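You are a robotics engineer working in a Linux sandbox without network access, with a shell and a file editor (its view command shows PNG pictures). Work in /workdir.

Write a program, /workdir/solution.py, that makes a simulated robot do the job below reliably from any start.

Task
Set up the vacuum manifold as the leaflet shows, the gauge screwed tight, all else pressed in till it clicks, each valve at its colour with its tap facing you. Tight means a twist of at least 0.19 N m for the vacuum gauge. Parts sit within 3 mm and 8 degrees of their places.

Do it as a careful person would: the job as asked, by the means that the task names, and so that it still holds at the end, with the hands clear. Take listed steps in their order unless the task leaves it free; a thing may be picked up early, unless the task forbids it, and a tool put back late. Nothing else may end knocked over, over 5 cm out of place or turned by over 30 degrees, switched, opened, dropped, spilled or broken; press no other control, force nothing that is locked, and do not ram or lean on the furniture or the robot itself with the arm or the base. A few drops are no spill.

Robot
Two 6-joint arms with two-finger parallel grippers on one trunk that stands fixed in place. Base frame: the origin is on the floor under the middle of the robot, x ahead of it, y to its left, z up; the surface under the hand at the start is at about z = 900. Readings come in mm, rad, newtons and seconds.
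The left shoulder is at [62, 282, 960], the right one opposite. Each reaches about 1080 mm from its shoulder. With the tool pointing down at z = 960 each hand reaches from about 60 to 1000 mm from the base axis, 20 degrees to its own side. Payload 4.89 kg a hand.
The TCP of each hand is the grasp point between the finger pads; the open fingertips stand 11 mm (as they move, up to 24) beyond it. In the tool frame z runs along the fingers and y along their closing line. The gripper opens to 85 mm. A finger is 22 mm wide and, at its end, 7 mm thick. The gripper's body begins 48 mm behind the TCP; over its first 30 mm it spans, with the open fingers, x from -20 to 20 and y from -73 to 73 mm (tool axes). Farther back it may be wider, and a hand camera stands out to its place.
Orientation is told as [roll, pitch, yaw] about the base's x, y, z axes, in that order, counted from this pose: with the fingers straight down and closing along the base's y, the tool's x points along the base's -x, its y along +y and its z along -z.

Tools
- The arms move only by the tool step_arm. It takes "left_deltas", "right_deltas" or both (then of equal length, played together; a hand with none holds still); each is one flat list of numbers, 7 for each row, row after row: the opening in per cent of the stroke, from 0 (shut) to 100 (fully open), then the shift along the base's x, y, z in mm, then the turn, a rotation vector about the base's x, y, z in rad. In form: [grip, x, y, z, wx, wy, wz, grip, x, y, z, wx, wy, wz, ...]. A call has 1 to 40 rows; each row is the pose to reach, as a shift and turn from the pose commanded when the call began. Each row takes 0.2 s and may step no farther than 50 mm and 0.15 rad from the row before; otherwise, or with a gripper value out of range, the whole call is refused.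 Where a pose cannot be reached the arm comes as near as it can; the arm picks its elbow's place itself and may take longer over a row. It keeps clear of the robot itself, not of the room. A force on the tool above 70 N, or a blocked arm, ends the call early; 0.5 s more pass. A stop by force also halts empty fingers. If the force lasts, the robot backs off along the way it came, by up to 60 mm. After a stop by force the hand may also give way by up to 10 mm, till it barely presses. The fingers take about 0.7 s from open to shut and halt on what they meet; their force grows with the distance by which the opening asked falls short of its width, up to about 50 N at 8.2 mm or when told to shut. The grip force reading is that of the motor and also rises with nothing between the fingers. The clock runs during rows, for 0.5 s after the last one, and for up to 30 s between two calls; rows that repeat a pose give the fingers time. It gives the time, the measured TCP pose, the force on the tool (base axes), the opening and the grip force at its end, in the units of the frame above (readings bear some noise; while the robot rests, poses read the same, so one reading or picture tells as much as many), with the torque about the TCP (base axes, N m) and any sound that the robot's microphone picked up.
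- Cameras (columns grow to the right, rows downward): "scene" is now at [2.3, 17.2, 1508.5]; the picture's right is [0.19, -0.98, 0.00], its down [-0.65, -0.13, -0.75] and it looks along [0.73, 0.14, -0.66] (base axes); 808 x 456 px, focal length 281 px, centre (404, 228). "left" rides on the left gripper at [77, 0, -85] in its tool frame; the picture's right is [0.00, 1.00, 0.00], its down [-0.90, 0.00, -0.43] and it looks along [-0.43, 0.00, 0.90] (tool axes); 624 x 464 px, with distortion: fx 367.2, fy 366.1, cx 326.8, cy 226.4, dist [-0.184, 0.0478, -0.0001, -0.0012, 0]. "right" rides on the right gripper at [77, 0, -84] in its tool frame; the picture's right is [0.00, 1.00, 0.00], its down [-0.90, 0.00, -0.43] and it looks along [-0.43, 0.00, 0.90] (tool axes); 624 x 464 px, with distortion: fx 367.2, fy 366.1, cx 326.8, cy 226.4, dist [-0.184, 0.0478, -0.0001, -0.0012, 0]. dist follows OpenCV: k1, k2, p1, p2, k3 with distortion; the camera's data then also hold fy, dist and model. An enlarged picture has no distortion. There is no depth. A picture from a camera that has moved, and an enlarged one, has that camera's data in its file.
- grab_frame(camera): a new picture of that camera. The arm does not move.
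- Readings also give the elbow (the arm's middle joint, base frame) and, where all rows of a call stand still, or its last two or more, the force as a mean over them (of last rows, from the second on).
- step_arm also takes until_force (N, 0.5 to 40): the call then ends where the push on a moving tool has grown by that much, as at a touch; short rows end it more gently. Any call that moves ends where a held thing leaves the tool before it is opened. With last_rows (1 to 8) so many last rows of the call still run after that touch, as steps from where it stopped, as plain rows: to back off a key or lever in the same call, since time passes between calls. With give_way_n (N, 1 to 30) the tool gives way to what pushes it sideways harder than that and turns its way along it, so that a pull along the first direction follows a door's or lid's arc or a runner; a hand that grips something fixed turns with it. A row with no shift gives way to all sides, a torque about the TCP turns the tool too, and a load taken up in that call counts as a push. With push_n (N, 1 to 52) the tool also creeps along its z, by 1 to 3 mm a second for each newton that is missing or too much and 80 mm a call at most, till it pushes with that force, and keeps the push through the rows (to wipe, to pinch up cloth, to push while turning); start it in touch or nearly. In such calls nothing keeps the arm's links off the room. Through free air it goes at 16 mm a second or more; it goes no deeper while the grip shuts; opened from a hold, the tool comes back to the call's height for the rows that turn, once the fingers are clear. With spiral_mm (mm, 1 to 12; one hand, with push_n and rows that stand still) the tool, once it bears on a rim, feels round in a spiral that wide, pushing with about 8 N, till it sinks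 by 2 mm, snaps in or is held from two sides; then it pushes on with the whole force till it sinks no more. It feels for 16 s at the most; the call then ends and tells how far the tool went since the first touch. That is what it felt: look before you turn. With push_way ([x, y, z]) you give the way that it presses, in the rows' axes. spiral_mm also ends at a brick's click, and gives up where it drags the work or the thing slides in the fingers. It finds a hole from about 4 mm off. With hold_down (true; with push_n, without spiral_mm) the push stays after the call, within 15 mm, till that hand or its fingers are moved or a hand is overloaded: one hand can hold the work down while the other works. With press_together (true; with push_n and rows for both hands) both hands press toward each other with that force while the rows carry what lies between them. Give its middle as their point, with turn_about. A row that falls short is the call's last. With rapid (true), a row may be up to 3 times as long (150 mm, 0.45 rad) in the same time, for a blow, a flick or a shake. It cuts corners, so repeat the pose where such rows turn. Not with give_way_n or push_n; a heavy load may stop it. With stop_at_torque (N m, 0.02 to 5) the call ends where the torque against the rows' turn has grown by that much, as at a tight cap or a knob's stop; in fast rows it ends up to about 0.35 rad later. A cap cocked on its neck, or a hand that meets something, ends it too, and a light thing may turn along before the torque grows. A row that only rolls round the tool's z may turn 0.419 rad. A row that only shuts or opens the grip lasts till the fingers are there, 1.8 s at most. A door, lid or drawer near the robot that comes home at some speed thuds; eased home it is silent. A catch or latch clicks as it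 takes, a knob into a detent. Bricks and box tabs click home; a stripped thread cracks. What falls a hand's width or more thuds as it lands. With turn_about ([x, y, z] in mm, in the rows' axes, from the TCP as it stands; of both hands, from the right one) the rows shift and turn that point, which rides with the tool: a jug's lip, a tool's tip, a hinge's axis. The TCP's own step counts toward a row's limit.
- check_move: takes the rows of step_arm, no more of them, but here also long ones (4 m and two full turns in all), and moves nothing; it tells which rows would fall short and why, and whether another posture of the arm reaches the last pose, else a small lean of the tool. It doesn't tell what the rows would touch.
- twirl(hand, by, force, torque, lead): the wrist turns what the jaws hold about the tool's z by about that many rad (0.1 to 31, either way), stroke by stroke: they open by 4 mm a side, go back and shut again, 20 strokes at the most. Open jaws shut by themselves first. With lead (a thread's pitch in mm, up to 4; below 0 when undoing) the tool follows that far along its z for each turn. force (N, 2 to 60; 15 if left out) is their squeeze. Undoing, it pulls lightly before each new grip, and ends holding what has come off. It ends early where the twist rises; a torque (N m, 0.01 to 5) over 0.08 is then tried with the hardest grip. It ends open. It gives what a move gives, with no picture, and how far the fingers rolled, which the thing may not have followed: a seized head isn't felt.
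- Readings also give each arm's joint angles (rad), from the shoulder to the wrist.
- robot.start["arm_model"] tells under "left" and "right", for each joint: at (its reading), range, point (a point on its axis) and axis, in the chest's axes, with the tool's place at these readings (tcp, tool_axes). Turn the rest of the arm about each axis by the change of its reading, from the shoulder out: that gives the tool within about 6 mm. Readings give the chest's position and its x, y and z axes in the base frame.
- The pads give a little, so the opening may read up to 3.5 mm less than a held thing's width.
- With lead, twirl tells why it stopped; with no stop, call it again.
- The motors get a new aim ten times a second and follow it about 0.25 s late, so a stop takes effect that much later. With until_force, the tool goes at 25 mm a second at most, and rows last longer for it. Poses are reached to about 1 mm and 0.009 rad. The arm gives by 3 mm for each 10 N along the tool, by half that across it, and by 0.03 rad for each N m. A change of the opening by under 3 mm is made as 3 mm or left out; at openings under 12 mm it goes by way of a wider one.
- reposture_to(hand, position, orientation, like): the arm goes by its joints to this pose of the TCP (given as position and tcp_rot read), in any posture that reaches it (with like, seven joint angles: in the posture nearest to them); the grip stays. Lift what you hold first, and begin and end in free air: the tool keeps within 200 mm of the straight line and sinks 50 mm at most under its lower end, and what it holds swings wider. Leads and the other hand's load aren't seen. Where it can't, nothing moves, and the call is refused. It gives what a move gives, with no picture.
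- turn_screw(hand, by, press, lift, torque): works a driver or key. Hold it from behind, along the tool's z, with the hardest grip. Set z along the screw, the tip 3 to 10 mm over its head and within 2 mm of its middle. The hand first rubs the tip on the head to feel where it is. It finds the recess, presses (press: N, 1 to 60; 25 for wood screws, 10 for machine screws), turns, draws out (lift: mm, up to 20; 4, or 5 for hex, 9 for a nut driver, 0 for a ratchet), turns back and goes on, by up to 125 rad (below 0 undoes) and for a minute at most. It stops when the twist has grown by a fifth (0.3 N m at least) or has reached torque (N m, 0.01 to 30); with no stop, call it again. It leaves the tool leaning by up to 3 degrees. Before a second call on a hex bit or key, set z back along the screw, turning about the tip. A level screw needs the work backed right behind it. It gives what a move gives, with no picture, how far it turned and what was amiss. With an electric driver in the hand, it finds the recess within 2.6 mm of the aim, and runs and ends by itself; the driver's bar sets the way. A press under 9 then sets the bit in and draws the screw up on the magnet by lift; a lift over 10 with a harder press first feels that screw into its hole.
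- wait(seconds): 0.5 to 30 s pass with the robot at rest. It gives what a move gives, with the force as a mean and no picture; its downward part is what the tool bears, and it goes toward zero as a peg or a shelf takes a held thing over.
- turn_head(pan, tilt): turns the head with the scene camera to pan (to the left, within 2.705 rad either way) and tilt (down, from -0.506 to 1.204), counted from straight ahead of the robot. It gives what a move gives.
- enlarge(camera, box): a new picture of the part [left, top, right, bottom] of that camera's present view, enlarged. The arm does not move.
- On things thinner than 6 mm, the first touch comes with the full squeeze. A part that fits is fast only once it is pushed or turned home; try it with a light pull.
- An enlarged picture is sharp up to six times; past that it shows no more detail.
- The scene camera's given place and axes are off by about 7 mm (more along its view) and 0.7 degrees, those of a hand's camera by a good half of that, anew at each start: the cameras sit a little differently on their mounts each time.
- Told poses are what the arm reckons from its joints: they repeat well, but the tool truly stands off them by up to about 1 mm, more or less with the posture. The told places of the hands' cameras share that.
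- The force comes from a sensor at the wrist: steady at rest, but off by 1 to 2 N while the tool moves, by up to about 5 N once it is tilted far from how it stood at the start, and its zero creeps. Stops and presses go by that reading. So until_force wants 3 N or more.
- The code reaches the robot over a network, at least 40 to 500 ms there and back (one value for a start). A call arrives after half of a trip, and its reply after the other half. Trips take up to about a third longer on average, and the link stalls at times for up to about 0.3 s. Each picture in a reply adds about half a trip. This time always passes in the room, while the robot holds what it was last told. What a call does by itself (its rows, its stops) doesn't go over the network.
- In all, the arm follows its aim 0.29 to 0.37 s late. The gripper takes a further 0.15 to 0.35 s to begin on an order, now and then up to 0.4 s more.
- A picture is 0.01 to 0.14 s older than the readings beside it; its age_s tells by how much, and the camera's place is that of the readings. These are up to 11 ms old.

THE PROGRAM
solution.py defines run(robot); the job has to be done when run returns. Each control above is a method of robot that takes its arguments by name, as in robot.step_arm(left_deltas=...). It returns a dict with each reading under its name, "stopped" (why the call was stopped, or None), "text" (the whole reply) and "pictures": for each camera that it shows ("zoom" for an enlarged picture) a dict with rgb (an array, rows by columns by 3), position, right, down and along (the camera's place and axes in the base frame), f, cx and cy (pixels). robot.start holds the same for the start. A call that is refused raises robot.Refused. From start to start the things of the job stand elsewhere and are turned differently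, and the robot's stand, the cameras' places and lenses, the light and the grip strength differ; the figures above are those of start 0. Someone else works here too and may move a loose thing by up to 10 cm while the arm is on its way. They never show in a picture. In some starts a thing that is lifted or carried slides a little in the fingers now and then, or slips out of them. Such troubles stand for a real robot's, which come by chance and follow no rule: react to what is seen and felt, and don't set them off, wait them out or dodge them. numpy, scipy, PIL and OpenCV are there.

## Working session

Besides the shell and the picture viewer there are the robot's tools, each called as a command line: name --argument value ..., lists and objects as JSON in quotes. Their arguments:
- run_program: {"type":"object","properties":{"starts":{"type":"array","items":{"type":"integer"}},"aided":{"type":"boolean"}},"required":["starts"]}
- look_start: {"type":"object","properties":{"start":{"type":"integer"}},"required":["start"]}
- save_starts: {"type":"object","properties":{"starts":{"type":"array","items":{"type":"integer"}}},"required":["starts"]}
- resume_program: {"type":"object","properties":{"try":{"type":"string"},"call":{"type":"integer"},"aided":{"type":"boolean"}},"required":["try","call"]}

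Start 0 reads:
time_s: 0.0
left_position: [479.4, 290.5, 1216.1]
left_tcp_rot: [0.0, 0.0, 0.0]
left_wrist_force: [0.0, 0.0, 0.0]
left_torque: [0.0, 0.0, 0.0]
left_gripper_width: 85.3
left_gripper_force: 0.1
left_joint angles: [-0.012, -0.157, 0.0, 1.525, 1.37, 1.571, -0.012]
left_elbow: [-5.9, 412.0, 1380.1]
right_position: [375.8, -96.4, 1270.8]
right_tcp_rot: [0.0, 0.0, 0.0]
right_wrist_force: [0.0, 0.0, 0.0]
right_torque: [0.0, 0.0, 0.0]
right_gripper_width: 85.3
right_gripper_force: 0.1
right_joint angles: [0.497, -0.089, 0.0, 1.325, 1.234, 1.571, 0.497]
right_elbow: [23.0, -432.0, 1382.7]
chest position: [-0.0, -0.1, 960.1]
chest axes: [[1.0, 0.0, 0.0], [0.0, 1.0, 0.0], [0.0, 0.0, 1.0]]
head pan, tilt: [0.192, 0.726]
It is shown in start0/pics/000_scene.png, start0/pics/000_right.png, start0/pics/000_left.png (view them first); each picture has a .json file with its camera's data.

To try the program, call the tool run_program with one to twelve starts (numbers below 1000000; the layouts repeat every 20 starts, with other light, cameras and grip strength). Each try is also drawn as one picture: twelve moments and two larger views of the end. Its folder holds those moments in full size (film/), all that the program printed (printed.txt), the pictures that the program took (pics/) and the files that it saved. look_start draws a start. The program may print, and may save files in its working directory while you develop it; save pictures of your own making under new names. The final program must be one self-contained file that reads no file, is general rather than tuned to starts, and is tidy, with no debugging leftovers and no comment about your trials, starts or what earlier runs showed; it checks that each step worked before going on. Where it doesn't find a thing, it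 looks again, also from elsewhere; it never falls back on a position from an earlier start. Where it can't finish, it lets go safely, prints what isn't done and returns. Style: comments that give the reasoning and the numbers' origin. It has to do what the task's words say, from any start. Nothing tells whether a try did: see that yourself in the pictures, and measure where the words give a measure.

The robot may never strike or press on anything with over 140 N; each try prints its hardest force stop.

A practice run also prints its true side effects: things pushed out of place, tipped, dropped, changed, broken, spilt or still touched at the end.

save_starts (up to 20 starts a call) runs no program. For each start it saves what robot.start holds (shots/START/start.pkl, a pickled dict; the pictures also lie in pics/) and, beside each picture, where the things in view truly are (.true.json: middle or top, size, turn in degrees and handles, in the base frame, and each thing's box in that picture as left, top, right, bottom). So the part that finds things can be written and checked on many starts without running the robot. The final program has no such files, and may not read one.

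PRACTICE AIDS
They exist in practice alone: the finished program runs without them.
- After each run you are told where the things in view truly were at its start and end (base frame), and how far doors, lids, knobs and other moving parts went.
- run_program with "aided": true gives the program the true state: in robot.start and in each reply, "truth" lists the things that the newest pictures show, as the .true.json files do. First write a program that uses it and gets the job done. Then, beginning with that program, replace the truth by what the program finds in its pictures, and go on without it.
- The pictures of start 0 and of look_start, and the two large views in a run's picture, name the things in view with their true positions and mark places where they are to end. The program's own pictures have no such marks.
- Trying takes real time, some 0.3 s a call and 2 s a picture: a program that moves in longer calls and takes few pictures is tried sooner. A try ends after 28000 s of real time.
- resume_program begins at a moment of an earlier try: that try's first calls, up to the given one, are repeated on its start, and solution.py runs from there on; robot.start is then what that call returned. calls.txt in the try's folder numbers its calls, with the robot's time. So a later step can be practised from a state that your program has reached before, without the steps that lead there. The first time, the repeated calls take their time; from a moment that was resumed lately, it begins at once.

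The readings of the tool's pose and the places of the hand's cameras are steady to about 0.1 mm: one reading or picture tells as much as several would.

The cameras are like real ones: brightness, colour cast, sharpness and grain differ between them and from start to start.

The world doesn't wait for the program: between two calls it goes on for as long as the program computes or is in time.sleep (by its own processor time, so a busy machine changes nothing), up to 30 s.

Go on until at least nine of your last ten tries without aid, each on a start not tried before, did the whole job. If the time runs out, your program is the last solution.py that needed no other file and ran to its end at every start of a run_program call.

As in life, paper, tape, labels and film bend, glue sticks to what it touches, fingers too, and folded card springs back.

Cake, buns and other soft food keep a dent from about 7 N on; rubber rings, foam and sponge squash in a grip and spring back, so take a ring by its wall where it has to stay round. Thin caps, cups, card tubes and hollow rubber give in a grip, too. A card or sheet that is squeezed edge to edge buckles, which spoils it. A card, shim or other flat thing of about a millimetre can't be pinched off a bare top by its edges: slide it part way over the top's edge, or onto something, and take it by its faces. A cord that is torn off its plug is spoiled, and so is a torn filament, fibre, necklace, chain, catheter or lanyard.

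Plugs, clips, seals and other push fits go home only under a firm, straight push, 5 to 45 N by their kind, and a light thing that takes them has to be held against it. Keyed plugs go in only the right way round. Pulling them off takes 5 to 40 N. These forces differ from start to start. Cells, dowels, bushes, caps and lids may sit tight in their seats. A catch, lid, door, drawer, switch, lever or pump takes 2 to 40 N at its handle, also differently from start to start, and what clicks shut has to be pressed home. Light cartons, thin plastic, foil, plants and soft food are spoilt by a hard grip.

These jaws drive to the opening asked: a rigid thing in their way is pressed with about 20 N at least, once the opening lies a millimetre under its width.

```bash
cd /workdir; ls -laR . | head -50; cat start0/pics/*.json; nproc; free -g; python3 -V
```

```text
.:
total 16
drwxr-xr-x  4 agent agent 4096 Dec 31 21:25 .
drwxr-xr-x 22 root  root  4096 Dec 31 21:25 ..
drwxr-xr-x  2 agent agent 4096 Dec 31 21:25 pics
drwxr-xr-x  3 agent agent 4096 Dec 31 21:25 start0

./pics:
total 8
drwxr-xr-x 2 agent agent 4096 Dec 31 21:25 .
drwxr-xr-x 4 agent agent 4096 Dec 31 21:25 ..

./start0:
total 12
drwxr-xr-x 3 agent agent 4096 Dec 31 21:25 .
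drwxr-xr-x 4 agent agent 4096 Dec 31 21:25 ..
drwxr-xr-x 2 agent agent 4096 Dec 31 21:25 pics

./start0/pics:
total 1316
drwxr-xr-x 2 agent agent   4096 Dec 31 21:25 .
drwxr-xr-x 3 agent agent   4096 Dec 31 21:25 ..
-rw-r--r-- 1 agent agent    274 Jan  1  1970 000_left.json
-rw-r--r-- 1 agent agent 420511 Jan  1  1970 000_left.png
-rw-r--r-- 1 agent agent    273 Jan  1  1970 000_right.json
-rw-r--r-- 1 agent agent 317549 Jan  1  1970 000_right.png
-rw-r--r-- 1 agent agent    191 Jan  1  1970 000_scene.json
-rw-r--r-- 1 agent agent 585087 Jan  1  1970 000_scene.png
{"position": [402.5, 291.1, 1300.6], "right": [-0.0018, 1.0, -0.0018], "down": [0.9033, 0.0024, 0.4291], "along": [0.4291, -0.0008, -0.9033], "f": 367.2, "cx": 326.8, "cy": 226.4, "fy": 366.1, "dist": [-0.184, 0.0478, -0.0001, -0.0012, 0], "model": "radial", "age_s": 0.017}{"position": [299.7, -97.6, 1355.5], "right": [-0.0019, 1.0, -0.0014], "down": [0.9033, 0.0023, 0.4292], "along": [0.4292, -0.0004, -0.9033], "f": 367.2, "cx": 326.8, "cy": 226.4, "fy": 366.1, "dist": [-0.184, 0.0478, -0.0001, -0.0012, 0], "model": "radial", "age_s": 0.04}{"position": [2.3, 17.2, 1508.5], "right": [0.1913, -0.9815, 0.0], "down": [-0.6518, -0.127, -0.7476], "along": [0.7338, 0.143, -0.6641], "f": 280.9, "cx": 404.0, "cy": 228.0, "age_s": 0.044}2
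               total        used        free      shared  buff/cache   available
Mem:               3           0           3           0           0           3
Swap:              0           0           0
Python 3.13.15
```

View /workdir/start0/pics/000_scene.png

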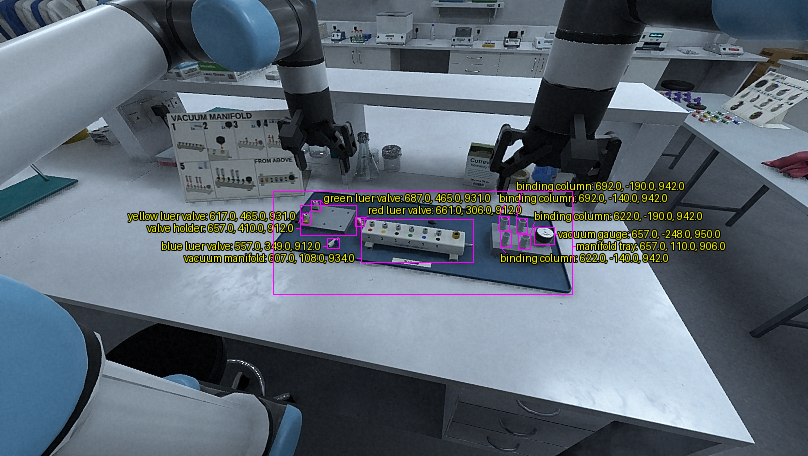

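View /workdir/start0/pics/000_right.png

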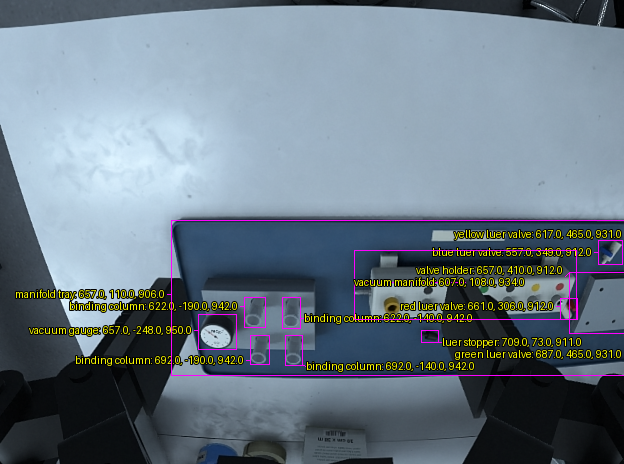

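View /workdir/start0/pics/000_left.png

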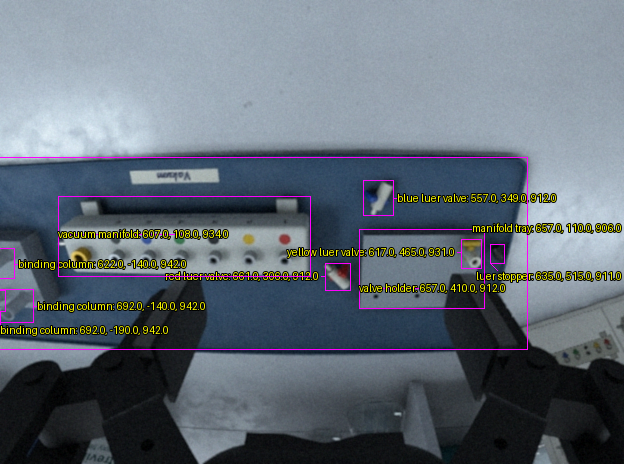

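save_starts --starts '[0,1,2,3,4,5,6,7,8,9,10,11,12,13,14,15,16,17,18,19]'

```text
shots/0: start.pkl, pics/000_scene.true.json, pics/000_right.true.json, pics/000_left.true.json
shots/1: start.pkl, pics/000_scene.true.json, pics/000_right.true.json, pics/000_left.true.json
shots/2: start.pkl, pics/000_scene.true.json, pics/000_right.true.json, pics/000_left.true.json
shots/3: start.pkl, pics/000_scene.true.json, pics/000_right.true.json, pics/000_left.true.json
shots/4: start.pkl, pics/000_scene.true.json, pics/000_right.true.json, pics/000_left.true.json
shots/5: start.pkl, pics/000_scene.true.json, pics/000_right.true.json, pics/000_left.true.json
shots/6: start.pkl, pics/000_scene.true.json, pics/000_right.true.json, pics/000_left.true.json
shots/7: start.pkl, pics/000_scene.true.json, pics/000_right.true.json, pics/000_left.true.json
shots/8: start.pkl, pics/000_scene.true.json, pics/000_right.true.json, pics/000_left.true.json
shots/9: start.pkl, pics/000_scene.true.json, pics/000_right.true.json, pics/000_left.true.json
shots/10: start.pkl, pics/000_scene.true.json, pics/000_right.true.json, pics/000_left.true.json
shots/11: start.pkl, pics/000_scene.true.json, pics/000_right.true.json, pics/000_left.true.json
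shots/12: start.pkl, pics/000_scene.true.json, pics/000_right.true.json, pics/000_left.true.json
shots/13: start.pkl, pics/000_scene.true.json, pics/000_right.true.json, pics/000_left.true.json
shots/14: start.pkl, pics/000_scene.true.json, pics/000_right.true.json, pics/000_left.true.json
shots/15: start.pkl, pics/000_scene.true.json, pics/000_right.true.json, pics/000_left.true.json
shots/16: start.pkl, pics/000_scene.true.json, pics/000_right.true.json, pics/000_left.true.json
shots/17: start.pkl, pics/000_scene.true.json, pics/000_right.true.json, pics/000_left.true.json
shots/18: start.pkl, pics/000_scene.true.json, pics/000_right.true.json, pics/000_left.true.json
shots/19: start.pkl, pics/000_scene.true.json, pics/000_right.true.json, pics/000_left.true.json
```

```bash
cd /workdir; ls -R shots | head -40; cat shots/0/pics/*scene*.true.json 2>/dev/null || find shots/0 -name '*.true.json' | head; pip list 2>/dev/null
```

```text
shots:
0
1
10
11
12
13
14
15
16
17
18
19
2
3
4
5
6
7
8
9

shots/0:
pics
start.pkl

shots/0/pics:
000_left.json
000_left.png
000_left.true.json
000_right.json
000_right.png
000_right.true.json
000_scene.json
000_scene.png
000_scene.true.json

shots/1:
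pics
start.pkl
{"time_s": 0.0, "things": [{"name": "vacuum gauge", "centre": [657.0, -248.0, 950.0], "size": [48.0, 48.0, 43.0], "yaw": -90.0, "tilt": 0, "foot_top_z": [929.0, 972.0], "box": [534, 227, 554, 244]}, {"name": "luer stopper", "centre": [635.0, 515.0, 911.0], "size": [14.0, 14.0, 27.0], "yaw": 25.0, "tilt": 90, "foot_top_z": [904.0, 918.0]}, {"name": "luer stopper", "centre": [709.0, 73.0, 911.0], "size": [14.0, 14.0, 27.0], "yaw": -106.0, "tilt": 90, "foot_top_z": [904.0, 918.0]}, {"name": "red luer valve", "centre": [661.0, 306.0, 912.0], "size": [22.0, 27.0, 41.0], "yaw": -45.0, "tilt": 91, "foot_top_z": [898.0, 927.0], "box": [355, 217, 364, 226]}, {"name": "yellow luer valve", "centre": [617.0, 465.0, 931.0], "size": [22.0, 27.0, 41.0], "yaw": -90.0, "tilt": 0, "foot_top_z": [911.0, 952.0], "box": [302, 213, 310, 224]}, {"name": "green luer valve", "centre": [687.0, 465.0, 931.0], "size": [22.0, 27.0, 41.0], "yaw": -90.0, "tilt": 0, "foot_top_z": [911.0, 952.0], "box": [311, 200, 320, 211]}, {"name": "blue luer valve", "centre": [557.0, 349.0, 912.0], "size": [22.0, 27.0, 41.0], "yaw": 72.0, "tilt": 91, "foot_top_z": [898.0, 927.0], "box": [327, 238, 339, 248]}, {"name": "binding column", "centre": [622.0, -140.0, 942.0], "size": [19.0, 19.0, 69.0], "yaw": -90.0, "tilt": 0, "foot_top_z": [908.0, 977.0], "box": [500, 231, 511, 247]}, {"name": "binding column", "centre": [622.0, -190.0, 942.0], "size": [19.0, 19.0, 69.0], "yaw": -90.0, "tilt": 0, "foot_top_z": [908.0, 977.0], "box": [518, 234, 530, 249]}, {"name": "binding column", "centre": [692.0, -140.0, 942.0], "size": [19.0, 19.0, 69.0], "yaw": -90.0, "tilt": 0, "foot_top_z": [908.0, 977.0], "box": [499, 216, 509, 231]}, {"name": "binding column", "centre": [692.0, -190.0, 942.0], "size": [19.0, 19.0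, 69.0], "yaw": -90.0, "tilt": 0, "foot_top_z": [908.0, 977.0], "box": [516, 218, 527, 233]}, {"name": "vacuum manifold", "centre": [607.0, 108.0, 934.0], "size": [324.0, 100.0, 60.0], "yaw": -90.0, "tilt": 0, "foot_top_z": [904.0, 964.0], "box": [361, 219, 473, 262]}, {"name": "valve holder", "centre": [657.0, 410.0, 912.0], "size": [150.0, 110.0, 16.0], "yaw": -90.0, "tilt": 0, "foot_top_z": [904.0, 920.0], "box": [300, 205, 356, 235]}, {"name": "manifold tray", "centre": [657.0, 110.0, 906.0], "size": [840.0, 300.0, 12.0], "yaw": -90.0, "tilt": 0, "foot_top_z": [900.0, 912.0], "box": [273, 191, 572, 294]}]}
```

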